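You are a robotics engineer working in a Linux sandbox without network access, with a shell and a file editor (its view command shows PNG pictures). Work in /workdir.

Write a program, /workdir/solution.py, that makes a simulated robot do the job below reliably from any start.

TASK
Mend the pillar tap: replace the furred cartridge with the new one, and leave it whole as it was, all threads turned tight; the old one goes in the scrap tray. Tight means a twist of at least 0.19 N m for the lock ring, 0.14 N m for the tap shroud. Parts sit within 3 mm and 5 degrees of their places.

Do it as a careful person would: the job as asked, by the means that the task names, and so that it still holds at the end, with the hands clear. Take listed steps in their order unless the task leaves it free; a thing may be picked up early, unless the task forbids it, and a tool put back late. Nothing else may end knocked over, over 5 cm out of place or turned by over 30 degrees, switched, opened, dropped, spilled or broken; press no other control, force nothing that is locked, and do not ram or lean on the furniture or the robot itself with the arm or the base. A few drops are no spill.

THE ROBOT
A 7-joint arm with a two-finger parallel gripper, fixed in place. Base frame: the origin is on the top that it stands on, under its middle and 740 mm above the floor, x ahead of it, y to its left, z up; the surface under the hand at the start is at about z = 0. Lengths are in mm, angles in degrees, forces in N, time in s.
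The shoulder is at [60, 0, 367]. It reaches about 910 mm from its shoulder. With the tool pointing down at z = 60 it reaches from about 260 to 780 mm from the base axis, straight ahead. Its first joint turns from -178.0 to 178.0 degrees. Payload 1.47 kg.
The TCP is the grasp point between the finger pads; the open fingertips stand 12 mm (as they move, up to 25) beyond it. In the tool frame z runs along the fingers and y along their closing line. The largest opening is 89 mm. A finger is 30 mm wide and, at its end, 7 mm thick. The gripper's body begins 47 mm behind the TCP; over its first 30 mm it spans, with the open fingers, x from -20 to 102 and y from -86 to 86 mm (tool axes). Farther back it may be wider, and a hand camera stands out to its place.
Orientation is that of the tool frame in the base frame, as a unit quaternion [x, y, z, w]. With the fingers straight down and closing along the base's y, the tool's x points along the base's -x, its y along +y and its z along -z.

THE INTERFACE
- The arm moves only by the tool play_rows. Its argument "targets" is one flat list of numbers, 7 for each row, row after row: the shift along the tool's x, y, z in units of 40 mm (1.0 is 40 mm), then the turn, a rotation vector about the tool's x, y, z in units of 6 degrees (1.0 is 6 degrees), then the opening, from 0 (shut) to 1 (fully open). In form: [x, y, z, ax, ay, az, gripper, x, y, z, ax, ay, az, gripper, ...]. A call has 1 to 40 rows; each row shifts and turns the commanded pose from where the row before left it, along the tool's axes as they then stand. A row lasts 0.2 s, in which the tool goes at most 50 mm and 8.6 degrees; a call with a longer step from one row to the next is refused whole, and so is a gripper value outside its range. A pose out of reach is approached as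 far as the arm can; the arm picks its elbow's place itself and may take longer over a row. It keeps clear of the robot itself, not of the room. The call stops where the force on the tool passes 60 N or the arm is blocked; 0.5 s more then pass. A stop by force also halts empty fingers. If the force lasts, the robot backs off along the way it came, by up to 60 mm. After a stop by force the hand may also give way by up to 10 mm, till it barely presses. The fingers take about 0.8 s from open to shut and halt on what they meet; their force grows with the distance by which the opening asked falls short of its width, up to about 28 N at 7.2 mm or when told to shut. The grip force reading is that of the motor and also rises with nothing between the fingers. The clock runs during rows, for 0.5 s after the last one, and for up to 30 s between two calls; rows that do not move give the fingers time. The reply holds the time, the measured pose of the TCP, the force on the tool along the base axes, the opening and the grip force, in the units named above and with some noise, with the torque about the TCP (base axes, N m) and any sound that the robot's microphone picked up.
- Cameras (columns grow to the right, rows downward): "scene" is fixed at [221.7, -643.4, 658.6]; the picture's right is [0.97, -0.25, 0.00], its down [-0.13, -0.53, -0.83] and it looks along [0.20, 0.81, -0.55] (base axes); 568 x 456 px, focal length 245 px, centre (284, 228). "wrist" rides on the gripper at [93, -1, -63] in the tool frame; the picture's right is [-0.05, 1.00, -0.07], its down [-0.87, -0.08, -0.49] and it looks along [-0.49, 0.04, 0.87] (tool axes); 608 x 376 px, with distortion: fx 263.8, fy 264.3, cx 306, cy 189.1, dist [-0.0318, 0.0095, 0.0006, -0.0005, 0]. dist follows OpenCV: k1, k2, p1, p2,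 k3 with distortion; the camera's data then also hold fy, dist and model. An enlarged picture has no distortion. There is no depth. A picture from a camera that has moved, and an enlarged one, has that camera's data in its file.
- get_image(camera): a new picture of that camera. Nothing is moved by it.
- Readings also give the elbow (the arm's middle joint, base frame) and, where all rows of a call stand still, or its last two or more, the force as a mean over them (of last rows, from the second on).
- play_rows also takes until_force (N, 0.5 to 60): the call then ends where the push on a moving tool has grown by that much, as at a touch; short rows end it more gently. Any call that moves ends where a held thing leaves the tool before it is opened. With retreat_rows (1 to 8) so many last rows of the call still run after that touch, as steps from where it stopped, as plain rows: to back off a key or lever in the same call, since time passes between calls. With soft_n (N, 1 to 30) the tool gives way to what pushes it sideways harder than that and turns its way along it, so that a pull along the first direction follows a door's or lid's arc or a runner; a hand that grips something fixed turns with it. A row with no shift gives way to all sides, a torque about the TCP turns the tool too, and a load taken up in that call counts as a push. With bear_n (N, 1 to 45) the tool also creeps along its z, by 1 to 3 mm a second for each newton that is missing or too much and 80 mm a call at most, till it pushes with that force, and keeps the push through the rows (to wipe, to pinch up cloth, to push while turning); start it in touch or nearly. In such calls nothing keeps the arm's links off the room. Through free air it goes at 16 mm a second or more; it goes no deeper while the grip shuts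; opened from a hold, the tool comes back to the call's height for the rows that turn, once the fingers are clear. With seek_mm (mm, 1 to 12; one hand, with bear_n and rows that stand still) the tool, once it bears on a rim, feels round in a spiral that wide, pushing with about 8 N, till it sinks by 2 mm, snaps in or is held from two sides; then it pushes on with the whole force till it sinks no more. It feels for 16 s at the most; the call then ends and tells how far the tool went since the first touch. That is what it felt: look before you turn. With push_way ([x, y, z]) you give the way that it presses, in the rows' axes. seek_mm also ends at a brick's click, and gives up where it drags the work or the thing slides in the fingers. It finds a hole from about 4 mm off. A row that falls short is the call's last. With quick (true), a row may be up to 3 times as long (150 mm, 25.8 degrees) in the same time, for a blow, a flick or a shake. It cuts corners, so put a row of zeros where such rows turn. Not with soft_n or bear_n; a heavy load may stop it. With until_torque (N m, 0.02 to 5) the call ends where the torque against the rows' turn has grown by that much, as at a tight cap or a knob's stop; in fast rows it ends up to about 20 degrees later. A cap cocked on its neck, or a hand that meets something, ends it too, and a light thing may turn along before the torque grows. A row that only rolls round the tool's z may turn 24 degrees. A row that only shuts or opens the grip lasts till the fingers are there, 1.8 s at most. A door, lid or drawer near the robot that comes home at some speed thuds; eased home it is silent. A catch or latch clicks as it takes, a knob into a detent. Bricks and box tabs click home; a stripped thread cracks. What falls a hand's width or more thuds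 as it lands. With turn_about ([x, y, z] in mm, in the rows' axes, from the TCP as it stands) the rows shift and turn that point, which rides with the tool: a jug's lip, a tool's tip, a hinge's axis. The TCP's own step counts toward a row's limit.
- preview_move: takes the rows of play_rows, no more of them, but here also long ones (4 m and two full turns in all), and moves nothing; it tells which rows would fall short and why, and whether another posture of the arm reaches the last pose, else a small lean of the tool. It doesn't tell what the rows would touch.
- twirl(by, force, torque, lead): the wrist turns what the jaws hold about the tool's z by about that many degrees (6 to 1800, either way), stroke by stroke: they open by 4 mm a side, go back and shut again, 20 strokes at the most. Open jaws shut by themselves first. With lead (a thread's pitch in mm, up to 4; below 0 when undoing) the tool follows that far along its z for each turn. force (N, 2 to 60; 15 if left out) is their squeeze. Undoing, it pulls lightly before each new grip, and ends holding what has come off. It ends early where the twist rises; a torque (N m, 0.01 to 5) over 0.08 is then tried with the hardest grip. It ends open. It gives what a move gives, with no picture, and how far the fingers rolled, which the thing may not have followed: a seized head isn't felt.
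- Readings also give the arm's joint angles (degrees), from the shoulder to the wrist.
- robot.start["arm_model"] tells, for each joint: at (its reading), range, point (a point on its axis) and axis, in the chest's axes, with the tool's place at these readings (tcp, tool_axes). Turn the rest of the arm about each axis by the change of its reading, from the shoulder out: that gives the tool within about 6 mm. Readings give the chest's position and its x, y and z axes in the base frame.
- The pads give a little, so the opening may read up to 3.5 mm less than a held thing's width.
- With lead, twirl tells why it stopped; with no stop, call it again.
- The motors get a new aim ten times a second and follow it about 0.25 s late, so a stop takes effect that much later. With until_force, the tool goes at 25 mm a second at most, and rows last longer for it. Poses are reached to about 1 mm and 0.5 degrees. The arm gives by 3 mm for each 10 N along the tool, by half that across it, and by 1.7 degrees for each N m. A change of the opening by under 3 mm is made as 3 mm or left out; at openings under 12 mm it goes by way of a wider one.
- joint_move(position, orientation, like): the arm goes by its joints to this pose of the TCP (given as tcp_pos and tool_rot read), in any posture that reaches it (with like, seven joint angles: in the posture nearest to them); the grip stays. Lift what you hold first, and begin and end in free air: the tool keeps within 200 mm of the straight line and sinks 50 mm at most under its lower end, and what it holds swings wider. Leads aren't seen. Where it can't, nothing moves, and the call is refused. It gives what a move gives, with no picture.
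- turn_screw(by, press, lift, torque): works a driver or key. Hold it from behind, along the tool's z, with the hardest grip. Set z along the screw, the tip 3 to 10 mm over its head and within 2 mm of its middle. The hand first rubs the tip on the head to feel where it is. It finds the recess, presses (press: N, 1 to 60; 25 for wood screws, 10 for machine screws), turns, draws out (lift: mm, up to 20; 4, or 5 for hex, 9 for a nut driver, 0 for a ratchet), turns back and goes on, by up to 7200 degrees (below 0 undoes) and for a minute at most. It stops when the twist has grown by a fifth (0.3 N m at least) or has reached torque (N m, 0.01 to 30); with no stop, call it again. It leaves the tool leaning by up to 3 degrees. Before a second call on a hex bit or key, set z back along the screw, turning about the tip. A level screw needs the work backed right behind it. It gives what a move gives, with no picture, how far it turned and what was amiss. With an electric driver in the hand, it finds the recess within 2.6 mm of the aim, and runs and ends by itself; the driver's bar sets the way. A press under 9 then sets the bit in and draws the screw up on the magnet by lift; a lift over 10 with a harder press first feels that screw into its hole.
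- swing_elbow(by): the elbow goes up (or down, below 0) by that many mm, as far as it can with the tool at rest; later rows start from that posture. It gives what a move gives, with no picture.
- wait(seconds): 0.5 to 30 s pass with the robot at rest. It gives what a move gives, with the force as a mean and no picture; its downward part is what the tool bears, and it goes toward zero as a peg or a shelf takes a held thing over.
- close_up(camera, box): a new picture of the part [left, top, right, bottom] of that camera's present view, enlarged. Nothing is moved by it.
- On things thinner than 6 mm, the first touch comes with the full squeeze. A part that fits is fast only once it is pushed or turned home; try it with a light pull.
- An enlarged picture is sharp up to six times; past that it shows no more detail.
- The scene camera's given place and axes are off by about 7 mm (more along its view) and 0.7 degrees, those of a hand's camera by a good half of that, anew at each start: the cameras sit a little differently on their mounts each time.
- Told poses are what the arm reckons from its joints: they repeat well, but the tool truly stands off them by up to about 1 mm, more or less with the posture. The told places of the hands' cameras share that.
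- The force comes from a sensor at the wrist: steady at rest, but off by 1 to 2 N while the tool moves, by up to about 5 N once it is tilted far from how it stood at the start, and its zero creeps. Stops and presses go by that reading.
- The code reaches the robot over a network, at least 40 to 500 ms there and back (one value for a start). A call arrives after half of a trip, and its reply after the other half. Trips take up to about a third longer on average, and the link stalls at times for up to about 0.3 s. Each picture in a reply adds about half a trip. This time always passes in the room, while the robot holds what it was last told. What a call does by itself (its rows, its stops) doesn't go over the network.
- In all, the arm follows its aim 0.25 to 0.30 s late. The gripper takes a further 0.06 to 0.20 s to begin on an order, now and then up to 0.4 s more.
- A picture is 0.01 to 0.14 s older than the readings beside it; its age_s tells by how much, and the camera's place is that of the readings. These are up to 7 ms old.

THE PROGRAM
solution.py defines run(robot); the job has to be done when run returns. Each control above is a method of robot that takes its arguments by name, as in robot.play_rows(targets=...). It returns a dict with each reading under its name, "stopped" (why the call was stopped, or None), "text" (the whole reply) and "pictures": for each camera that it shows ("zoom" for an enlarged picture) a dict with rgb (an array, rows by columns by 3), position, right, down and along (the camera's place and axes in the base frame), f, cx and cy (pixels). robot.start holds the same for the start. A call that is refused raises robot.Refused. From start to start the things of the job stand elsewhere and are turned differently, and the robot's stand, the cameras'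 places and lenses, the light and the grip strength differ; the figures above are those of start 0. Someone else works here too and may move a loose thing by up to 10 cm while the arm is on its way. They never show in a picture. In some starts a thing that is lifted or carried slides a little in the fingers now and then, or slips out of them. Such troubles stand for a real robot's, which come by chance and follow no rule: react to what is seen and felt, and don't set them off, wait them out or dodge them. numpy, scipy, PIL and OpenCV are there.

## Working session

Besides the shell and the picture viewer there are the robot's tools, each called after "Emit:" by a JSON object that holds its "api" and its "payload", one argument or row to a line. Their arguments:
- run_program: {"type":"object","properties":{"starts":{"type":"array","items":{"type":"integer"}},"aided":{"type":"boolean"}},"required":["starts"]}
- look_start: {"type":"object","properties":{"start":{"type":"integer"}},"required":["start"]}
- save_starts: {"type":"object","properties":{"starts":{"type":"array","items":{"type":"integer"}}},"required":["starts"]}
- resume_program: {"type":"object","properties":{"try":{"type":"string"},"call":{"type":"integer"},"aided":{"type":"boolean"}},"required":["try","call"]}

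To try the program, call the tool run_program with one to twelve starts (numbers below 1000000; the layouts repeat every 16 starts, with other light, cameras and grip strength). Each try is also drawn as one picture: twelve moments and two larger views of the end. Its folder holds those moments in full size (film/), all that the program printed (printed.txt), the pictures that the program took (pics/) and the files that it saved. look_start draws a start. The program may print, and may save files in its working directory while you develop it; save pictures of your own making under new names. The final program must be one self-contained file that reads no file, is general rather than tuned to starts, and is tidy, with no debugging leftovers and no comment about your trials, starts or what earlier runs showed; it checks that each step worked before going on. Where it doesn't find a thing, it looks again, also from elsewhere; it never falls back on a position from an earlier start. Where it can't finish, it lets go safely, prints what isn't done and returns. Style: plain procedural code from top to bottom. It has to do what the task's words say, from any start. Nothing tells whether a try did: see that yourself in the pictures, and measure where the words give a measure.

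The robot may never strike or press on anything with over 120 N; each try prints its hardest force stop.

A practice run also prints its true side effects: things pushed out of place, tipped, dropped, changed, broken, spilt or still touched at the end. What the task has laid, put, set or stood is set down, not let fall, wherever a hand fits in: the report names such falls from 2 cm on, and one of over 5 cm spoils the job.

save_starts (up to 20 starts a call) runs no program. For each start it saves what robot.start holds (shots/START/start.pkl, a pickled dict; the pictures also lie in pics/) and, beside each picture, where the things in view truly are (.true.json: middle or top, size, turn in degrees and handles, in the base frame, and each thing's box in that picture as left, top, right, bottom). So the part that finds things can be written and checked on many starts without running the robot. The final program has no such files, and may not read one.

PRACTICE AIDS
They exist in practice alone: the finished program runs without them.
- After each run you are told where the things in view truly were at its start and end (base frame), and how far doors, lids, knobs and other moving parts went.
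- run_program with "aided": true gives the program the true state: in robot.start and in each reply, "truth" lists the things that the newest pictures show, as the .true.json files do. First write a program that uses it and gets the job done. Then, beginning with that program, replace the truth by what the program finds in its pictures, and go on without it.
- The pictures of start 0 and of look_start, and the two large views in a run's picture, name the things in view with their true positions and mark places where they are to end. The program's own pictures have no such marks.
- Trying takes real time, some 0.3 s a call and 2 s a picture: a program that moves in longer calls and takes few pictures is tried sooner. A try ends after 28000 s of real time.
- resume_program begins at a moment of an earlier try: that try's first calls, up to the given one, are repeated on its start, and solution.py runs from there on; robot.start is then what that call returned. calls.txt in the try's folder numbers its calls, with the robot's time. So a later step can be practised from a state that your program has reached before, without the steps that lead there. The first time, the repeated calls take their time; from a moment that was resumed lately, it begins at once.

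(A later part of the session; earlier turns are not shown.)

```bash
cd /workdir && ls src dev && wc -l src/*.py
```

```text
dev:
base.py
build.sh
d1.py
d2.py
e1.py
e10.py
e11.py
e12.py
e13.py
e2.py
e3.py
e4.py
e5.py
e6.py
e7.py
e8.py
e9.py
held.py
log.py
mont.py
save.py
shape.py
sol.py
t.py
tab.py
util.py

src:
10_head.py
20_geom.py
30_arm.py
40_pics.py
50_find.py
60_map.py
65_room.py
70_parts.py
80_work.py
90_run.py
   33 src/10_head.py
   77 src/20_geom.py
  105 src/30_arm.py
  119 src/40_pics.py
  120 src/50_find.py
   88 src/60_map.py
   82 src/65_room.py
   85 src/70_parts.py
  230 src/80_work.py
   41 src/90_run.py
  980 total
```

```bash
cd /workdir && cat src/10_head.py src/20_geom.py src/30_arm.py src/40_pics.py
```

```text
"""Mend the pillar tap: take it apart, change the cartridge and put it together again.

Lengths are in mm and angles in degrees, in the base frame. The hand's "yaw" is the compass
direction in which its camera looks; its "lean" tips the fingers toward that direction.
"""
from types import SimpleNamespace

import cv2
import numpy as np
from scipy import ndimage
from scipy.optimize import least_squares
from scipy.spatial import cKDTree
from scipy.spatial.transform import Rotation

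UP = np.array([0.0, 0.0, 1.0])
FULL_OPENING = 88.8
ARM_LENGTH, HAND_LENGTH = 714.0, 247.0
TAP_HEIGHT = 179.6
PITCH = 1.5
FIRM_TWIST = 0.34
WORKING_ROLL = 90
LEANS = (0, -8, 8, -16, 16, -24, 24, -32, -40)

# The parts' shapes in a tap of TAP_HEIGHT. Heights count from a part's foot.
#   seat: how high the foot sits in the tap; body: cylinders (radius, from, to); marks: circles (radius, height);
#   holds: (width, height of the fingertips, offset from their middle), best first.
SHAPES = {
    "head": dict(seat=145.4, body=[(23.6, 0, 31), (22.42, 31, 33.2)], marks=[(8.0, 34.2), (20, 0)], holds=[(47.2, 5, 0)]),
    "shroud": dict(seat=111.5, body=[(23.05, 0, 31), (22, 31, 33)], marks=[(9.0, 33), (19.5, 0)], holds=[(46.1, 5, 0)]),
    "lock ring": dict(seat=121.0, body=[(18.6, 0, 16)], marks=[(8.5, 16), (15, 0)], holds=[(36.8, 2.5, 0)]),
    "cartridge": dict(seat=101.0, body=[(9.5, 0, 10), (10.5, 10, 30), (8.0, 30, 46), (3.8, 46, 64)], marks=[],
                      holds=[(16, 34.5, 0), (7.6, 51, 0), (7.6, 51, 7), (7.6, 51, -7)]),
}


# ---------------------------------------------------------------- geometry

def wrap(angle):
    return (angle + 180.0) % 360.0 - 180.0


def heading(angle):
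    return np.array([np.cos(np.radians(angle)), np.sin(np.radians(angle)), 0.0])


def compass(vector):
    return float(np.degrees(np.arctan2(vector[1], vector[0])))


def unit(vector):
    return vector / np.linalg.norm(vector, axis=-1, keepdims=True)


def at_height(point, z):
    return np.array([point[0], point[1], z], float)


def turned(vector):
    """The rotation matrix of a rotation vector in degrees."""
    return Rotation.from_rotvec(np.asarray(vector, float), degrees=True).as_matrix()


def turn_between(first, second):
    """The rotation vector, in the first frame's axes, that leads to the second frame."""
    return Rotation.from_matrix(first.T @ second).as_rotvec(degrees=True)


def hand_axes(yaw, lean=0.0):
    return turned(UP * yaw) @ np.diag([-1.0, 1.0, -1.0]) @ turned([0, -lean, 0])


def yaw_of(axes):
    return compass(axes[:, 1]) - 90.0


def tip_length(opening):
    """How far the fingertips stand beyond the TCP at an opening."""
    return float(np.interp(opening, [0, 8, 21, 36, 46, 58, 71, 89], [24.6, 25.4, 25.8, 25.0, 24.0, 22.0, 18.9, 12.5]))


def project(view, points):
    """The pixels at which points show in a picture; far outside it for points behind the camera."""
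    seen = (np.asarray(points, float) - view.position) @ view.axes
    depth = np.maximum(seen[..., 2:], 1e-3)
    return np.clip(seen[..., :2] / depth * view.f + view.centre, -9999, 9999)


def rays(view, pixels):
    flat = (np.asarray(pixels, float) - view.centre) / view.f
    return np.concatenate([flat, np.ones(flat.shape[:-1] + (1,))], -1) @ view.axes.T


def on_level(view, pixels, z):
    """Where the rays through pixels meet the level plane at height z."""
    ray = rays(view, pixels)
    return view.position + ray * (z - view.position[2]) / np.minimum(ray[..., 2:], -1e-3)


def within(view, pixels, margin=2):
    rows, columns = view.rgb.shape[:2]
    return ((pixels[..., 0] >= margin) & (pixels[..., 0] <= columns - 1 - margin)
            & (pixels[..., 1] >= margin) & (pixels[..., 1] <= rows - 1 - margin))


def sample(image, pixels):
    """An image's values at any array of pixels, interpolated."""
    flat = pixels.reshape(-1, 2).astype(np.float32)
    padded = np.pad(flat, ((0, -len(flat) % 256), (0, 0))).reshape(-1, 256, 2)
    values = cv2.remap(image, padded, None, cv2.INTER_LINEAR, borderMode=cv2.BORDER_REPLICATE)
    return values.reshape((-1,) + image.shape[2:])[:len(flat)].reshape(pixels.shape[:-1] + image.shape[2:])


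# ---------------------------------------------------------------- the arm

def require(condition, trouble):
    if not condition:
        raise RuntimeError(trouble)


def take_in(job, reply):
    """Keep the readings of a reply."""
    job.reply = reply
    job.position = np.array(reply["tcp_pos"], float)
    job.axes = Rotation.from_quat(reply["tool_rot"]).as_matrix()
    job.force = np.array(reply.get("mean force", reply["wrist_force"]), float)
    job.twist = reply["wrist_torque"][2]
    job.width = reply["width"]
    job.heard += str(reply.get("heard", ""))


def bearing(job, point):
    return compass(np.asarray(point)[:2] - job.shoulder[:2])


def wrist_turn(job, point, yaw):
    """How far the wrist is rolled from the middle of its range, for a yaw at a place."""
    return wrap(yaw - bearing(job, point) - 180.0)


def yaw_for(job, point, roll):
    return wrap(bearing(job, point) + 180.0 + roll)


def play(job, steps, **options):
    """Play steps (a shift in mm and a turn in degrees, in tool axes). True if a stop ended them early."""
    for first in range(0, len(steps), 40):
        targets = []
        for step in steps[first:first + 40]:
            targets += [float(v) / 40 for v in step[:3]] + [float(v) / 6 for v in step[3:]]
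            targets.append(float(np.clip(job.opening / FULL_OPENING, 0, 1)))
        take_in(job, job.robot.play_rows(targets=targets, **options))
        require("out of reach" not in job.reply["text"], "a pose is out of the arm's reach")
        if job.reply["stopped"]:
            require(options and "limit" not in job.reply["stopped"], "the arm was stopped: " + job.reply["stopped"])
            return True
    return False


def rest(rows=3):
    return [np.zeros(6)] * rows


def steps_between(job, start, start_axes, end, end_axes, stride=35.0):
    """The steps of a straight move, with the wrist rolling the way that its range allows."""
    start_yaw, end_yaw = yaw_of(start_axes), yaw_of(end_axes)
    swing = (wrist_turn(job, end, end_yaw) - wrist_turn(job, start, start_yaw)
             + wrap(bearing(job, end) - bearing(job, start)))
    tilt = turn_between(turned(UP * swing) @ start_axes, end_axes)
    count = int(np.ceil(max(1, np.linalg.norm(end - start) / stride, (abs(swing) + np.linalg.norm(tilt)) / 8.0)))
    frames = [turned(UP * swing * k / count) @ start_axes @ turned(tilt * k / count) for k in range(count + 1)]
    return [np.r_[a.T @ (end - start) / count, turn_between(a, b)] for a, b in zip(frames, frames[1:])]


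def move(job, point, axes=None, stride=35.0, **options):
    axes = job.axes if axes is None else axes
    return play(job, steps_between(job, job.position, job.axes, np.asarray(point, float), axes, stride), **options)


def shift(job, vector, stride=35.0, still=0, **options):
    """Shift the commanded pose by a vector in base axes, then stand still for some rows."""
    vector = np.asarray(vector, float)
    count = int(np.ceil(max(1, np.linalg.norm(vector) / stride)))
    return play(job, [np.r_[job.axes.T @ vector / count, 0, 0, 0]] * count + rest(still), **options)


def arrive(job, point, axes, stride=35.0):
    """Reach a pose exactly. The arm leaves out very small steps, so each correction ends with a step down."""
    point = np.asarray(point, float)
    for high, low in ((9.0, 6.0), (3.0, 0.0)):
        steps = steps_between(job, job.position, job.axes, point + UP * high, axes, stride)
        play(job, steps + [np.r_[axes.T @ UP * (low - high), 0, 0, 0]])


def rise(job, z, stride=35.0):
    if job.position[2] < z - 1:
        shift(job, UP * (z - job.position[2]), stride)


def set_jaws(job, opening):
    job.opening = opening
    play(job, rest(3))


def take_posture(job, point, yaw):
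    """Go to a high pose with the elbow up and the forearm unrolled."""
    like = [bearing(job, point), 0, 0, 110, 0, 70, -wrist_turn(job, point, yaw)]
    take_in(job, job.robot.joint_move(position=[float(v) for v in point], like=[float(v) for v in like],
                                      orientation=Rotation.from_matrix(hand_axes(yaw)).as_quat().tolist()))
    require(not job.reply["stopped"], "the arm was stopped while changing its posture")


def touch_down(job, depth, force=3.0):
    """Sink until something is met. The TCP's height there."""
    require(shift(job, -UP * depth, 1.5, until_force=force), "nothing was met on the way down")
    return job.position[2]


# ---------------------------------------------------------------- pictures

def camera_axes(picture):
    return Rotation.from_matrix(np.column_stack([picture["right"], picture["down"], picture["along"]])).as_matrix()


def mount(view, error):
    """Set a view's true place from its told one and the camera's error on its bracket."""
    view.position = view.told_position + view.told_axes @ error[:3]
    view.axes = view.told_axes @ turned(error[3:])
    return view


def as_view(picture, error):
    """A picture without distortion, with its camera's data and its tint (log red and log blue over green)."""
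    rgb = np.ascontiguousarray(picture["rgb"])
    f, centre = float(picture["f"]), np.array([picture["cx"], picture["cy"]], float) - 0.5
    if picture.get("dist") is not None:
        lens = np.array([[f, 0, centre[0]], [0, picture.get("fy", f), centre[1]], [0, 0, 1]])
        ideal = np.array([[f, 0, centre[0]], [0, f, centre[1]], [0, 0, 1]])
        rgb = cv2.undistort(rgb, lens, np.array(picture["dist"], float), None, ideal)
    light = np.log(cv2.GaussianBlur(rgb.astype(np.float32), (0, 0), 1.0) + 6)
    tint = light[..., ::2] - light[..., 1:2]
    view = SimpleNamespace(rgb=rgb, f=f, centre=centre, light=light, tint=tint, shade=np.dstack([light[..., 1], 2 * tint]),
                           told_position=np.array(picture["position"], float), told_axes=camera_axes(picture))
    return mount(view, error)


def look(job):
    return as_view(job.robot.get_image(camera="wrist")["pictures"]["wrist"], job.camera_error)


def look_closely(job, point, radius):
    """An enlarged wrist picture of a ball round a point."""
    whole = SimpleNamespace(told_position=job.position + job.axes @ job.camera.place,
                            told_axes=job.axes @ job.camera.axes, f=job.camera.f, centre=job.camera.centre)
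    mount(whole, job.camera_error)
    half = max(30.0, radius * whole.f / max(50.0, (point - whole.position) @ whole.axes[:, 2]))
    middle = np.clip(project(whole, point), 20, job.camera.size - 20)
    box = np.r_[np.maximum(middle - half, 0), np.minimum(middle + half, job.camera.size)]
    reply = job.robot.close_up(camera="wrist", box=[int(v) for v in box])
    return as_view(reply["pictures"]["zoom"], job.camera_error)


def blobs(mask, least):
    """The outlines of a mask's patches of at least so many pixels, largest first."""
    outlines, _ = cv2.findContours(mask.astype(np.uint8), cv2.RETR_EXTERNAL, cv2.CHAIN_APPROX_NONE)
    outlines = [line[:, 0].astype(np.float32) for line in outlines if cv2.contourArea(line) >= least]
    return sorted(outlines, key=cv2.contourArea, reverse=True)


def blue_dots(view, z):
    """Round blue patches that would be of the size of the head's dot at height z: (middle, rim pixels), best first."""
    blue = view.tint[..., 1] - view.tint[..., 0]
    bright = np.exp(view.light[..., 2]) - np.exp(view.light[..., 0])
    found = []
    for level in (15, 22, 32, 45, 62, 85, 115):
        for line in blobs((bright > level) & (blue > 0.1), 20):
            flat = on_level(view, line, z)[:, :2].astype(np.float32)
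            middle, sides, _ = cv2.fitEllipse(flat)
            radii = np.linalg.norm(flat - middle, axis=1)
            if 10 < min(sides) and max(sides) < 23 and radii.std() < 0.11 * radii.mean() and within(view, line).all():
                pixel = line.mean(0)
                inner, outer = (sample(bright, pixel + (line - pixel) * k) for k in (0.5, 1.6))
                contrast = np.median(inner) - np.percentile(outer, 80)
                if contrast > 15:
                    halfway = (np.median(inner) + np.median(outer)) / 2
                    found.append((contrast - 0.3 * abs(level - halfway), at_height(middle, z), line))
    found.sort(key=lambda dot: -dot[0])
    dots = []
    for _, middle, line in found:
        if all(np.linalg.norm(middle - other) > 12 for other, _ in dots):
            dots.append((middle, line))
    return dots


def blue_bases(view):
    """Blue patches on the wooden top that are of the size of the tap's base, likeliest first."""
    blue = view.tint[..., 1] - view.tint[..., 0]
    found = []
    for line in blobs(blue > 0.1, 60):
        hull = cv2.convexHull(line)[:, 0]
        flat = on_level(view, hull, 15.0)[:, :2].astype(np.float32)
        around = np.median(sample(blue, hull.mean(0) + (hull - hull.mean(0)) * 1.4))
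        middle, sides, _ = cv2.minAreaRect(flat)
        if 55 < min(sides) and max(sides) < 220 and around < -0.4:
            found.append((around, at_height(middle, 175.0)))
    return [middle for _, middle in sorted(found, key=lambda base: base[0])]


def edge_strength(view, points, across, gap):
    """How plainly a picture changes across edges at given points, from 0 to 1."""
    inner, outer = project(view, points - across * gap), project(view, points + across * gap)
    change = np.linalg.norm(sample(view.shade, inner) - sample(view.shade, outer), axis=-1) * within(view, inner)
    return change / (change + 0.3)


def bar_direction(views, origin, start, end, half_width, flat=False):
    """The compass direction of a rod or flat bar that stands out from an upright axis. Its ends are (radius, height)."""
    def strength(angles, gap):
        ways = np.array([heading(angle) for angle in angles])[:, None]
        radii, heights = np.linspace(start, end, 14).T[..., None]
        line = origin + ways * radii + UP * heights
        total = 0
        for view in views:
            across = unit(np.cross(line[:, -1:] - line[:, :1], UP if flat else line - view.position))
            left, right = (edge_strength(view, line + across * side, across, gap).mean(1) for side in (half_width, -half_width))
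            total = total + np.sqrt(left * right)
        return total

    rough = np.arange(-180.0, 180.0, 1.0)
    fine = rough[strength(rough, 1.0).argmax()] + np.arange(-2, 2, 0.2)
    return fine[strength(fine, 0.6).argmax()]


def lever_direction(job, views, top):
    return bar_direction(views, top, job.scale * np.array([28, -9.5]), job.scale * np.array([55, -7.7]), 3.85 * job.scale)
```

```bash
cd /workdir && cat src/50_find.py src/60_map.py src/65_room.py
```

```text
# ---------------------------------------------------------------- finding the tap

def in_reach(job, point, nearest, farthest):
    """The point, moved along its bearing into a range of distances from the shoulder."""
    way = at_height(point - job.shoulder, 0)
    return at_height(job.shoulder + unit(way) * np.clip(np.linalg.norm(way), nearest, farthest), point[2])


def crossing(views, pixels):
    """The point nearest to the rays through one pixel of each view, and by how much they miss it."""
    ways = [unit(rays(view, pixel)) for view, pixel in zip(views, pixels)]
    across = [np.eye(3) - np.outer(way, way) for way in ways]
    point = np.linalg.solve(sum(across), sum(a @ view.position for a, view in zip(across, views)))
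    return point, max(np.linalg.norm(a @ (point - view.position)) for a, view in zip(across, views))


def confirm_dot(job, guess):
    """Look for a blue dot from several sides. Its place, if it stands as high as the top of a tap."""
    spot = in_reach(job, at_height(guess, 340), 270, 660)
    side = 1 if wrist_turn(job, job.position, yaw_of(job.axes)) > 0 else -1
    earlier = []
    for roll in (60, 144, 10):
        move(job, spot, hand_axes(yaw_for(job, spot, roll * side)))
        view = look_closely(job, guess, 90)
        sightings = [(view, line.mean(0)) for _, line in blue_dots(view, guess[2])[:3]]
        for sighting in sightings:
            for other in earlier:
                point, miss = crossing(*zip(sighting, other))
                if miss < 9 and 135 < point[2] < 235:
                    return point
        earlier += sightings
    return None


def find_dot(job):
    """The rough place of the blue dot on the tap's head. The hand looks round from close to the robot, clear of walls."""
    views = [as_view(job.robot.start["pictures"][camera], job.camera_error) for camera in ("wrist", "scene")]
    side = 1 if wrist_turn(job, job.position, yaw_of(job.axes)) > 0 else -1
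    lookout = in_reach(job, at_height(job.position, 430), 310, 310)
    rise(job, 430)
    take_posture(job, lookout, yaw_for(job, lookout, 120 * side))
    for roll, lean in ((120, 10), (155, 15), (70, 0), (0, 0), (-70, 0), (-120, 10), (-155, 15), (-140, 25),
                       (-100, 20), (100, 20), (140, 25), (None, None)):
        guesses = [middle for middle, _ in blue_dots(views[0], 175.0)[:1]]
        for guess in guesses + [middle for view in views for middle in blue_bases(view)[:1]]:
            if 200 < np.linalg.norm((guess - job.shoulder)[:2]) < 760:
                dot = confirm_dot(job, guess)
                if dot is not None:
                    return dot
        require(roll is not None, "the tap was not found")
        move(job, lookout, hand_axes(yaw_for(job, lookout, roll * side), lean))
        views = [look(job)]


def fit_camera(job, sightings, dot, felt_height=None):
    """Find the camera's error on its bracket, and the dot's place, from sightings (view, pixel) of the dot."""
    def misfit(values):
        gaps = [values[:3] / 4.0, values[3:6] / 0.4]
        for view, pixel in sightings:
            way = unit(rays(mount(view, values[:6]), pixel))
            gaps.append(np.cross(values[6:] - view.position, way) / 0.2)
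        if felt_height is not None:
            gaps.append([(values[8] - felt_height) / 0.1])
        return np.concatenate(gaps)

    values = least_squares(misfit, np.r_[job.camera_error, dot], loss="soft_l1", f_scale=2.0).x
    job.camera_error = values[:6]
    for view, _ in sightings:
        mount(view, job.camera_error)
    return values[6:]


def sight_dot(job, sightings, dot):
    """Add a sighting of the dot from where the hand is. Gives the dot's place as it is now known."""
    view = look_closely(job, dot, 66)
    near = [middle for middle, _ in blue_dots(view, dot[2]) if np.linalg.norm(middle - dot) < 25]
    if near:
        sightings.append((view, project(view, near[0])))
    return fit_camera(job, sightings, dot) if len(sightings) >= 3 else dot


def go_round(job, top):
    """Carry the camera round the tap, high up, yielding at each of five stations."""
    side = 1 if wrist_turn(job, job.position, yaw_of(job.axes)) > 0 else -1
    for roll in side * np.array([144, 72, 0, -72, -144]):
        spot = in_reach(job, top - heading(yaw_for(job, top, roll)) * 125 + UP * 215, 270, 635)
        roll = np.clip(roll + wrap(bearing(job, top) - bearing(job, spot)), -160, 160)
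        move(job, spot, hand_axes(yaw_for(job, spot, roll)))
        play(job, rest(1))
        yield look(job)


def study_tap(job):
    """Find the tap's axis, height, size, lever and spout, and set the camera right on the way. Gives the wide pictures."""
    dot = find_dot(job)
    wide, sightings = [], []
    for view in go_round(job, dot):
        wide.append(view)
        dot = sight_dot(job, sightings, dot)
    side = 1 if wrist_turn(job, job.position, yaw_of(job.axes)) > 0 else -1
    for roll, ahead, aside, up in ((135, 0, 0, 45), (45, 35, 25, 60), (-45, 0, 0, 35), (-135, 35, -25, 60), (-90, 0, 0, 45)):
        yaw = yaw_for(job, dot, roll * side)
        move(job, dot + heading(yaw) * ahead + heading(yaw + 90) * aside + UP * up, hand_axes(yaw))
        play(job, rest(1))
        dot = sight_dot(job, sightings, dot)
    require(len(sightings) >= 6, "the tap's head was not seen well enough")
    set_jaws(job, 0)
    job.top = fit_camera(job, sightings, dot, touch_down(job, 40) - tip_length(0))
    rise(job, job.top[2] + 45)

    close = [view for view, _ in sightings]
    ways = np.array([heading(angle) for angle in range(0, 360, 6)])
    job.scale = max(np.arange(0.88, 1.13, 0.004), key=lambda scale: sum(
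        edge_strength(view, job.top - UP + ways * 22.42 * scale, ways, 0.5).mean() for view in close))
    job.foot = job.top - UP * TAP_HEIGHT * job.scale
    job.lever = lever_direction(job, close, job.top)
    job.spout = bar_direction(close, job.foot, job.scale * np.array([45, 96]), job.scale * np.array([105, 95]), 15.4 * job.scale, flat=True)
    return [mount(view, job.camera_error) for view in wide]


# ---------------------------------------------------------------- the table and what stands on it

def table_grid(job, middle, reach, step):
    offsets = np.arange(-reach, reach + step / 2, step)
    return at_height(middle, job.foot[2]) + np.stack(np.meshgrid(offsets, offsets, 0.0, indexing="ij"), -1)[:, :, 0]


def votes(views, masks, points):
    """In how many of the views each point shows inside that view's mask."""
    total = np.zeros(points.shape[:-1])
    for view, mask in zip(views, masks):
        pixels = project(view, points)
        total += sample(mask.astype(np.float32), pixels) * within(view, pixels)
    return total


def sort_colours(job, view):
    """Mark a wide picture's wood, brass and red, and what is bright enough to be judged."""
    pixels = project(view, [job.foot + heading(job.lever + angle) * radius
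                            for angle in range(-100, 101, 5) for radius in range(90, 220, 10)])
    pixels = pixels[within(view, pixels)]
    wood = np.median(sample(view.tint, pixels), 0)
    view.lit = view.light.max(-1) > np.median(sample(view.light[..., 1], pixels)) - 0.65
    grey = np.median(view.tint[view.lit & (view.tint @ wood < 0.6 * wood @ wood)], 0)
    tint, wood = view.tint - grey, wood - grey
    depth, hue = tint @ wood / (wood @ wood), tint @ unit(wood[::-1] * [-1, 1])
    patches, _ = ndimage.label(view.lit & (np.abs(hue) < 0.05 + 0.035 * depth) & (depth > 0.5) & (depth < 2.0))
    view.wood = (np.bincount(patches.ravel()) > 2500)[patches] & (patches > 0)
    view.brass = (tint[..., 1] < 1.25 * wood[1] - 0.22) & (tint[..., 0] < 0.1 - 0.55 * tint[..., 1])
    view.red = tint[..., 0] > max(0.36, wood[0] + 0.16) - 0.55 * np.minimum(tint[..., 1], 0)


def tap_points(job):
    """Points on the outside of the stripped tap's base, pillar and spout; the room under the spout counts as solid."""
    points = np.moveaxis(np.mgrid[-132:133:2.0, -132:133:2.0, 1:132:2.0], 0, -1)
    radius, z = np.linalg.norm(points[..., :2], axis=-1), points[..., 2]
    front, side = np.abs(points @ heading(job.lever)), np.abs(points @ heading(job.lever + 90))
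    along, across = points @ heading(job.spout), np.abs(points @ heading(job.spout + 90))
    base = (front < 42) & (side < 62) & (z < 44) | (front < 48) & (side < 80) & (z < 10)
    pillar = (radius < 24) & (z < 112) | (radius < 20) & (z < 121) | (radius < 16)
    solid = base | pillar | (along > 0) & (along < 128) & (across < 16.5) & (z < 102)
    return job.foot + points[solid & ~ndimage.binary_erosion(solid) & ((z > 98) | (z % 6 == 1))] * job.scale


def find_tray(job, views):
    """Places on the floor of the red tray, well inside its rim, the middle first. None if it does not show."""
    grid = table_grid(job, job.foot, 460, 4.0) + UP * 12
    red = votes(views, [view.red for view in views], grid)
    patches, _ = ndimage.label(ndimage.binary_fill_holes((red > 1.5) & (red > votes(views, [view.wood for view in views], grid))))
    inside = ndimage.distance_transform_edt(patches > 0) * 4.0
    if inside.max() < 26:
        return None
    tray = patches == patches.flat[inside.argmax()]
    places = grid[tray & (inside > 24)]
    return places[np.argsort(np.linalg.norm(places - grid[tray].mean(0), axis=1))] - UP * 8


def brass_places(job, views):
    """Places where something slim and of brass may stand, the likeliest first."""
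    grid, masks = table_grid(job, job.foot, 440, 4.0), [view.brass for view in views]
    score = sum(votes(views, masks, grid + UP * z) for z in (6, 16, 26, 36, 46)) / 5
    score = ndimage.gaussian_filter(score, 0.8) - 2 * ndimage.uniform_filter(score, 19)
    peaks = (score == ndimage.maximum_filter(score, 11)) & (score > 0.5)
    return grid[peaks][np.argsort(-score[peaks])]


def map_table(job, views):
    """Work out from wide pictures where the table is bare, and what stands in the hand's way."""
    for view in views:
        sort_colours(job, view)
    job.grid = table_grid(job, job.foot, 480, 10.0)
    cells = job.grid[:, :, None] + UP * np.arange(0, 290, 10.0)[:, None]
    wood = votes(views, [view.wood for view in views], cells)
    other = votes(views, [view.lit & ~view.wood for view in views], cells)
    job.bare = ndimage.distance_transform_edt(wood[:, :, 0] > 1.5) * 10.0
    hull = cv2.convexHull(np.argwhere(job.bare.T > 0).astype(np.int32))
    off_front = (cv2.fillConvexPoly(np.zeros(job.bare.shape), hull, 1) == 0) & ((job.grid - job.foot) @ heading(job.lever) > 0)
    covered = (job.bare < 15) & ~ndimage.binary_dilation(off_front, iterations=4) & (np.linalg.norm(job.grid - job.foot, axis=-1) > 95)
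    lumps, _ = ndimage.label((wood < 0.5) & (other > 1.5) & covered[..., None])
    standing = np.isin(lumps, lumps[:, :, :3]) & (np.bincount(lumps.ravel()) > 60)[lumps] & (lumps > 0)
    job.clutter = cells[standing & ~ndimage.binary_erosion(standing)]
    job.brass = brass_places(job, views)
    job.tray = find_tray(job, views)
    if job.tray is not None:
        over_tray = cKDTree(job.tray[:, :2]).query(job.clutter[:, :2])[0] < 45
        job.clutter = job.clutter[~over_tray | (job.clutter[:, 2] < job.foot[2] + 25)]


# ---------------------------------------------------------------- room for the hand

def hand_boxes(job, opening):
    """Boxes (low corner, high corner) in tool axes that hold the fingers, links, body, wrist and camera."""
    half, eye = opening / 2, job.camera.place
    boxes = [(-15, 15, half + 8, 8, 26), (-15, 15, half + 14, -14, 8), (-16, 16, half + 32, -30, -14),
             (-16, 16, half + 52, -47, -30), (-22, 26, max(72, half + 45), -80, -47), (-60, 40, 55, -135, -75),
             (-52, 52, 52, -310, -130)]
    boxes = [((back, -side, low), (front, side, high)) for back, front, side, low, high in boxes]
    return np.array(boxes + [((20, eye[1] - 22, -135), (eye[0] + 22, eye[1] + 22, eye[2] + 12))])


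def obstacles(job, near, skip):
    """The points of all that stands near a place, but for one part."""
    clutter = job.clutter
    if skip.place is not None:
        clutter = clutter[np.linalg.norm(clutter - skip.place - UP * 25, axis=1) > 45]
    points = [job.tap, clutter]
    for part in job.parts:
        if part.place is not None and part is not skip:
            points.append([part.place + heading(angle) * radius + UP * z
                           for radius, z, _ in part.rims for angle in range(0, 360, 15)])
            if part is job.head:
                points.append([part.place + heading(part.lever) * radius + UP * part.height for radius in range(20, 66, 4)])
    points = np.concatenate(points)
    return points[np.linalg.norm((points - near)[:, :2], axis=1) < 260]


def room(job, points, point, axes, opening):
    """The least distance between the hand in a pose and some points."""
    local = (points - point) @ axes
    return min(np.linalg.norm(local - np.clip(local, low, high), axis=1).min(initial=99.0) for low, high in hand_boxes(job, opening))


def reachable(job, point, axes):
    wrists = np.array([point, at_height(point, job.cruise)]) - axes[:, 2] * HAND_LENGTH - job.shoulder
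    return np.linalg.norm(wrists, axis=1).max() < ARM_LENGTH and np.linalg.norm(wrists[0, :2]) > 225


def best_pose(job, part, place, lean=0, yaws=None):
    """The hand's axes that leave it most room when it holds a part at a place: (room, axes)."""
    points, best = obstacles(job, place, part), (-9.0, None)
    for yaw in [yaw_for(job, place, roll) for roll in range(-150, 151, 10)] if yaws is None else yaws:
        axes = hand_axes(yaw, lean)
        point, roll = grip_point(part, place, axes), wrist_turn(job, place, yaw)
        if abs(roll) < 156 and reachable(job, point, axes):
            gap = min(30.0, room(job, points, point, axes, part.opening)) - abs(roll - WORKING_ROLL) / 200
            best = max(best, (gap, axes), key=lambda option: option[0])
    return best


def grip_point(part, place, axes):
    """Where the TCP is when the hand holds a part whose foot is at a place."""
    return place + UP * (part.spare + 5) - axes @ [part.aside, 0, part.grip - part.spare - 5]


def free_spot(job, part):
    """A bare spot near the tap on which to stand a part, and the hand's axes for it."""
    distance = np.linalg.norm((job.grid - job.shoulder)[..., :2], axis=-1)
    fit = (job.bare > 45) & (distance > 290) & (distance < 660) & (np.linalg.norm(job.grid - job.foot, axis=-1) > 125)
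    for other in job.parts:
        if other.place is not None and other is not part:
            fit &= np.linalg.norm(job.grid - other.place, axis=-1) > (105 if job.head in (part, other) else 80)
    spots = job.grid[fit]
    for spot in spots[np.argsort(np.linalg.norm(spots - job.foot - heading(job.lever) * 40, axis=1))][::3]:
        if np.linalg.norm((obstacles(job, spot, part) - spot)[:, :2], axis=1).min(initial=99.0) > (80 if part is job.head else 60):
            gap, axes = best_pose(job, part, spot, part.lean)
            if gap > 25:
                return spot, axes
    raise RuntimeError("there is no free spot for the " + part.name)


def travel(job, point, axes):
    """Go to a pose over a point, high enough to pass over all that stands on the way."""
    start, way = job.position[:2], (point - job.position)[:2]
    share = np.clip((job.clutter[:, :2] - start) @ way / max(1.0, way @ way), 0, 1)
    passed = np.linalg.norm(job.clutter[:, :2] - start - share[:, None] * way, axis=1) < 50
    height = max(job.cruise, job.clutter[passed, 2].max(initial=0.0) + 75)
    rise(job, height, 25)
    move(job, at_height(point, height), axes, 25)
```

```bash
cd /workdir && cat src/70_parts.py src/80_work.py src/90_run.py
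```

```text
# ---------------------------------------------------------------- seeing the parts

def new_part(job, name, shape):
    part = SimpleNamespace(**{key: np.multiply(value, job.scale) for key, value in SHAPES[shape].items()})
    part.name, part.place, part.lean, part.seat = name, None, 0, job.foot + UP * part.seat
    part.radius, part.height = part.body[:, 0].max(), part.body[-1, 2]
    use_hold(part, part.holds[0])
    job.parts.append(part)
    return part


def use_hold(part, hold):
    part.width, part.spare, part.aside = hold
    part.grip, part.opening = part.spare + tip_length(part.width), part.width + 13


def outline(part, foot, axis, eye):
    """Points on the edges that a round part shows to an eye, and the directions across these edges as it sees them."""
    side = unit(np.cross(axis, eye - foot))
    points, along = [], []
    for radius, z in [(radius, z) for radius, *ends in part.body for z in ends] + list(part.marks):
        angles = np.linspace(0, 2 * np.pi, int(8 + radius), endpoint=False)[:, None]
        out = np.cross(side, axis) * np.cos(angles) + side * np.sin(angles)
        points.append(foot + axis * z + out * radius)
        along.append(np.cross(axis, out))
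    for radius, low, high in part.body:
        for out in (side, -side):
            points.append(foot + axis * np.arange(low + 2, high - 1, 4)[:, None] + out * radius)
            along.append(np.tile(axis, (len(points[-1]), 1)))
    points, along = np.concatenate(points), np.concatenate(along)
    sight = unit(eye - points)
    path = (points - foot)[:, None] + sight[:, None] * np.geomspace(1, 60, 14)[:, None]
    height, distance = path @ axis, np.linalg.norm(np.cross(path, axis), axis=-1)
    hidden = np.any([(distance < radius - 0.2) & (height > low) & (height < high) for radius, low, high in part.body], (0, 2))
    return points[~hidden], unit(np.cross(along, sight))[~hidden]


def likeness(views, part, feet, axis, gap):
    """How well a part's outline meets the pictures' edges, for each of some places of its foot."""
    total, middle = 0, feet.mean(0)
    for view in views:
        points, across = outline(part, middle, axis, view.position)
        total = total + edge_strength(view, points + (feet - middle)[:, None], across, gap).mean(1)
    return total / len(views)


def fit_standing(job, views, part, place, reach):
    """The place near a given one at which a part stands on the table, and its likeness there."""
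    for reach, step, gap in ((reach, 1.0, 1.0), (1.2, 0.15, 0.5)):
        feet = table_grid(job, place, reach, step).reshape(-1, 3)
        scores = likeness(views, part, feet, UP, gap)
        place = feet[scores.argmax()]
    return place, scores.max()


def fit_held(job, view, part):
    """How a part lies in the fingers: its likeness, how far it has slid out, and its tilt about their closing line."""
    pivot, slides, options = part.spare + 5, np.arange(-4, 14, 0.25), []
    for tilt in np.arange(-20, 20.1, 0.5):
        axis = job.axes @ turned([0, tilt, 0]) @ -UP
        feet = job.position + job.axes[:, 2] * (slides[:, None] + part.grip - pivot) - axis * pivot
        scores = likeness([view], part, feet, axis, 0.7)
        options.append((scores.max() - 0.002 * abs(tilt), slides[scores.argmax()], tilt))
    return max(options)


def views_of(job, point, radius):
    """Close pictures of a point on the table from three sides."""
    spot = in_reach(job, point, 270, 690)
    views = []
    for roll in (-110, 0, 110):
        travel(job, spot, hand_axes(yaw_for(job, spot, roll)))
        play(job, rest(1))
        views.append(look_closely(job, point, radius))
    return views


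def locate(job, part):
    views = views_of(job, part.place + UP * part.height / 2, 70 if part is job.head else 50)
    part.place, score = fit_standing(job, views, part, part.place, 14)
    if part is job.head:
        part.lever = lever_direction(job, views, part.place + UP * part.height)
    return views, score


# ---------------------------------------------------------------- picking up and setting down

def grasp(job, part):
    set_jaws(job, 0)
    require(abs(job.width - part.width) < 2.0, "the " + part.name + " is not in the fingers")


def set_down(job, part, spot, axes):
    point = grip_point(part, spot, axes)
    travel(job, point, axes)
    arrive(job, point + UP * 22, axes, 25)
    touch_down(job, 32)
    set_jaws(job, part.opening)
    part.place = spot
    if part is job.head:
        part.lever = yaw_of(job.axes) + part.lever_in_hand
    rise(job, job.cruise, 25)


def park(job, part):
    set_down(job, part, *free_spot(job, part))


def head_yaws(job, lever):
    """The yaws at which the fingers miss the head's lever and the wrist can bring it to its old direction."""
    return [lever + turn for turn in (180, 170, 190, 160, 200, 150, 210, 0, -15, 15, -30, 30)
            if abs(wrist_turn(job, job.foot, job.lever + turn)) < 152]


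def choose_hold(job, part):
    """Choose how to take a standing part: by its best hold and upright where there is room. Gives the hand's axes."""
    for least in (8, 4):
        for lean in LEANS:
            for hold in part.holds:
                use_hold(part, hold)
                gap, axes = best_pose(job, part, part.place, lean, head_yaws(job, part.lever) if part is job.head else None)
                if gap > least:
                    part.lean = lean
                    return axes
    raise RuntimeError("the hand cannot get at the " + part.name)


def pick_up(job, part):
    rise(job, job.cruise, 25)
    job.opening = FULL_OPENING
    locate(job, part)
    axes = choose_hold(job, part)
    point = grip_point(part, part.place, axes)
    job.opening = part.opening
    travel(job, point, axes)
    arrive(job, point + UP * 45, axes, 25)
    arrive(job, point, axes, 12)
    grasp(job, part)
    part.place = None
    if part is job.head:
        part.lever_in_hand = part.lever - yaw_of(job.axes)
    rise(job, job.position[2] + 30, 15)
    if part.lean or part.spare != part.holds[0, 1]:
        park(job, part)
        pick_up(job, part)


# ---------------------------------------------------------------- work at the tap

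def take_hold(job, part, yaw, lean=0):
    """Grip a part that sits in the tap."""
    axes, part.lean, job.opening = hand_axes(yaw, lean), lean, part.opening
    point = grip_point(part, part.seat, axes)
    travel(job, point, axes)
    arrive(job, point, axes, 20)
    play(job, rest(3))
    job.tare = job.force
    grasp(job, part)


def ease(job, step):
    """Take a step along the tap's axis, giving way to the sideways force. The force along the axis after it."""
    shift(job, UP * step + at_height(np.clip(0.2 * (job.force - job.tare), -1, 1), 0), still=2)
    return job.force[2] - job.tare[2]


def pull_out(job, part, length):
    top = job.position[2] + length
    for _ in range(40):
        if job.position[2] > top:
            break
        require(ease(job, 2.5) > -55, "the " + part.name + " does not come out")
    require(abs(job.width - part.width) < 2.0, "the " + part.name + " slid out of the fingers")


def roll_hand(job, angle, step, lead=0.0, **options):
    """Roll the hand about its own axis, clockwise from above for positive angles, following a thread's lead."""
    count = int(np.ceil(abs(angle) / step))
    return play(job, [np.array([0, 0, lead / 360, 0, 0, 1]) * angle / count] * count, **options)


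def regrip(job, part, roll, height):
    """Let go of a part in the tap, roll the wrist back and take hold again."""
    set_jaws(job, part.opening)
    yaw = yaw_for(job, job.foot, roll)
    arrive(job, at_height(job.foot, height), hand_axes(yaw))
    play(job, rest(2))
    job.tare = job.force
    grasp(job, part)


def unscrew(job, part):
    take_hold(job, part, yaw_for(job, job.foot, -90))
    height = job.position[2]
    for _ in range(14):
        roll_hand(job, -10, 2, PITCH)
        roll_hand(job, -170, 14, PITCH)
        height += PITCH / 2
        if ease(job, 2.0) > -2.5 and ease(job, 2.0) > -2.5 and ease(job, 2.0) > -2.5:
            return pull_out(job, part, 12)
        regrip(job, part, -90, height)
    raise RuntimeError("the " + part.name + " does not come off its thread")


def bring_over(job, part, yaw, high):
    """Carry a part to some height over its seat, and see how it lies in the fingers by then."""
    point = part.seat + UP * (part.grip + high)
    travel(job, point, hand_axes(yaw))
    arrive(job, point, hand_axes(yaw), 20)
    play(job, rest(3))
    job.tare = job.force
    _, part.slid, tilt = fit_held(job, look_closely(job, job.position - UP * (part.grip - part.height / 2), 45), part)


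def proud(job, part):
    """How far a held part stands above its seat."""
    return job.position[2] - part.grip - part.slid - part.seat[2]


def lower_on(job, part, allowance):
    """Lower a held part until it rests within an allowance of its seat, feeling for the way where it catches."""
    for _ in range(4):
        touch_down(job, proud(job, part) + 6, 4.0)
        if proud(job, part) < allowance:
            return
        play(job, rest(10), bear_n=6, seek_mm=3)
        shift(job, UP * 2)
    raise RuntimeError("the " + part.name + " does not go down into its place")


def screw_on(job, part):
    pick_up(job, part)
    bring_over(job, part, yaw_for(job, job.foot, WORKING_ROLL), job.top[2] - part.seat[2])
    lower_on(job, part, 7.5)
    height = job.position[2] - part.slid
    for _ in range(14):
        stopped = roll_hand(job, 180, 10, bear_n=4, until_torque=0.12)
        if stopped and tighten(job):
            set_jaws(job, part.opening)
            return
        height = max(height - PITCH / 2, part.seat[2] + part.grip)
        regrip(job, part, WORKING_ROLL, height)
    raise RuntimeError("the " + part.name + " does not come tight")


def tighten(job):
    """Turn on in small steps while the wrist has room. True once the thread stands firm."""
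    while wrist_turn(job, job.foot, yaw_of(job.axes)) > -150:
        roll_hand(job, 2.5, 2.5)
        if job.twist > FIRM_TWIST:
            return True
    return False


def push_in(job, part):
    pick_up(job, part)
    bring_over(job, part, yaw_for(job, job.foot, WORKING_ROLL), 44)
    for _ in range(30):
        force = ease(job, -2.5)
        if force > 40:
            break
    require(proud(job, part) < 1, "the new cartridge does not go into its socket")
    while ease(job, 2.0) > 6:
        pass
    set_jaws(job, part.opening)


def tray_pose(job, part, leans):
    """A spot in the tray at which the hand can stand a part, the hand's axes there and its lean."""
    for lean in leans:
        for spot in job.tray[::6]:
            gap, axes = best_pose(job, part, spot, lean)
            if gap > 8:
                return spot, axes, lean
    raise RuntimeError("the tray is out of reach")


def scrap(job, part):
    spot, axes, lean = tray_pose(job, part, LEANS)
    take_hold(job, part, yaw_for(job, job.foot, wrist_turn(job, spot, yaw_of(axes))), lean)
    pull_out(job, part, 34)
    set_down(job, part, spot, axes)


def take_off_head(job, part):
    take_hold(job, part, head_yaws(job, job.lever)[0])
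    part.lever_in_hand = job.lever - yaw_of(job.axes)
    pull_out(job, part, 22)


def fit_head(job, part):
    pick_up(job, part)
    bring_over(job, part, job.lever - part.lever_in_hand, 34)
    lower_on(job, part, 4.0)
    set_jaws(job, part.opening)
    rise(job, job.top[2] + 40)
    set_jaws(job, 0)
    job.tare = job.force
    touch_down(job, 25)
    job.heard = ""
    while "snap" not in job.heard and ease(job, -1.5) < 45:
        pass
    rise(job, job.top[2] + 45)


def feel_table(job):
    """Touch the table, which tells the tap's size more exactly than the pictures do."""
    probe = new_part(job, "fingertips", "lock ring")
    spot, axes = free_spot(job, probe)
    travel(job, spot, axes)
    move(job, spot + UP * (tip_length(0) + 12), axes, 25)
    job.foot[2] = job.grid[..., 2] = touch_down(job, 24) - tip_length(0)
    job.scale = (job.top[2] - job.foot[2]) / TAP_HEIGHT


def new_job(robot):
    start, picture = robot.start, robot.start["pictures"]["wrist"]
    job = SimpleNamespace(robot=robot, heard="", opening=FULL_OPENING, camera_error=np.zeros(6))
    take_in(job, start)
    job.shoulder = np.array(start["chest position"]) + np.array(start["arm_model"]["point"][1])
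    job.camera = SimpleNamespace(place=job.axes.T @ (picture["position"] - job.position), axes=job.axes.T @ camera_axes(picture),
                                 f=picture["f"], centre=np.array([picture["cx"], picture["cy"]]),
                                 size=np.array(picture["rgb"].shape[1::-1]))
    return job


def study(job):
    wide = study_tap(job)
    job.cruise = job.foot[2] + 235
    job.tap, job.parts, job.head = tap_points(job), [], None
    map_table(job, wide)
    new_part(job, "new cartridge", "cartridge").place = job.brass[0]
    feel_table(job)
    job.parts = []
    job.head, job.shroud, job.ring = (new_part(job, name, name) for name in ("head", "shroud", "lock ring"))
    job.old, job.new = (new_part(job, name, "cartridge") for name in ("furred cartridge", "new cartridge"))
    job.new.place = at_height(job.brass[0], job.foot[2])


def run(robot):
    job = new_job(robot)
    study(job)
    take_off_head(job, job.head)
    park(job, job.head)
    for part in (job.shroud, job.ring):
        unscrew(job, part)
        park(job, part)
    scrap(job, job.old)
    push_in(job, job.new)
    screw_on(job, job.ring)
    screw_on(job, job.shroud)
    fit_head(job, job.head)
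    set_jaws(job, FULL_OPENING)
    rise(job, job.top[2] + 150)
```

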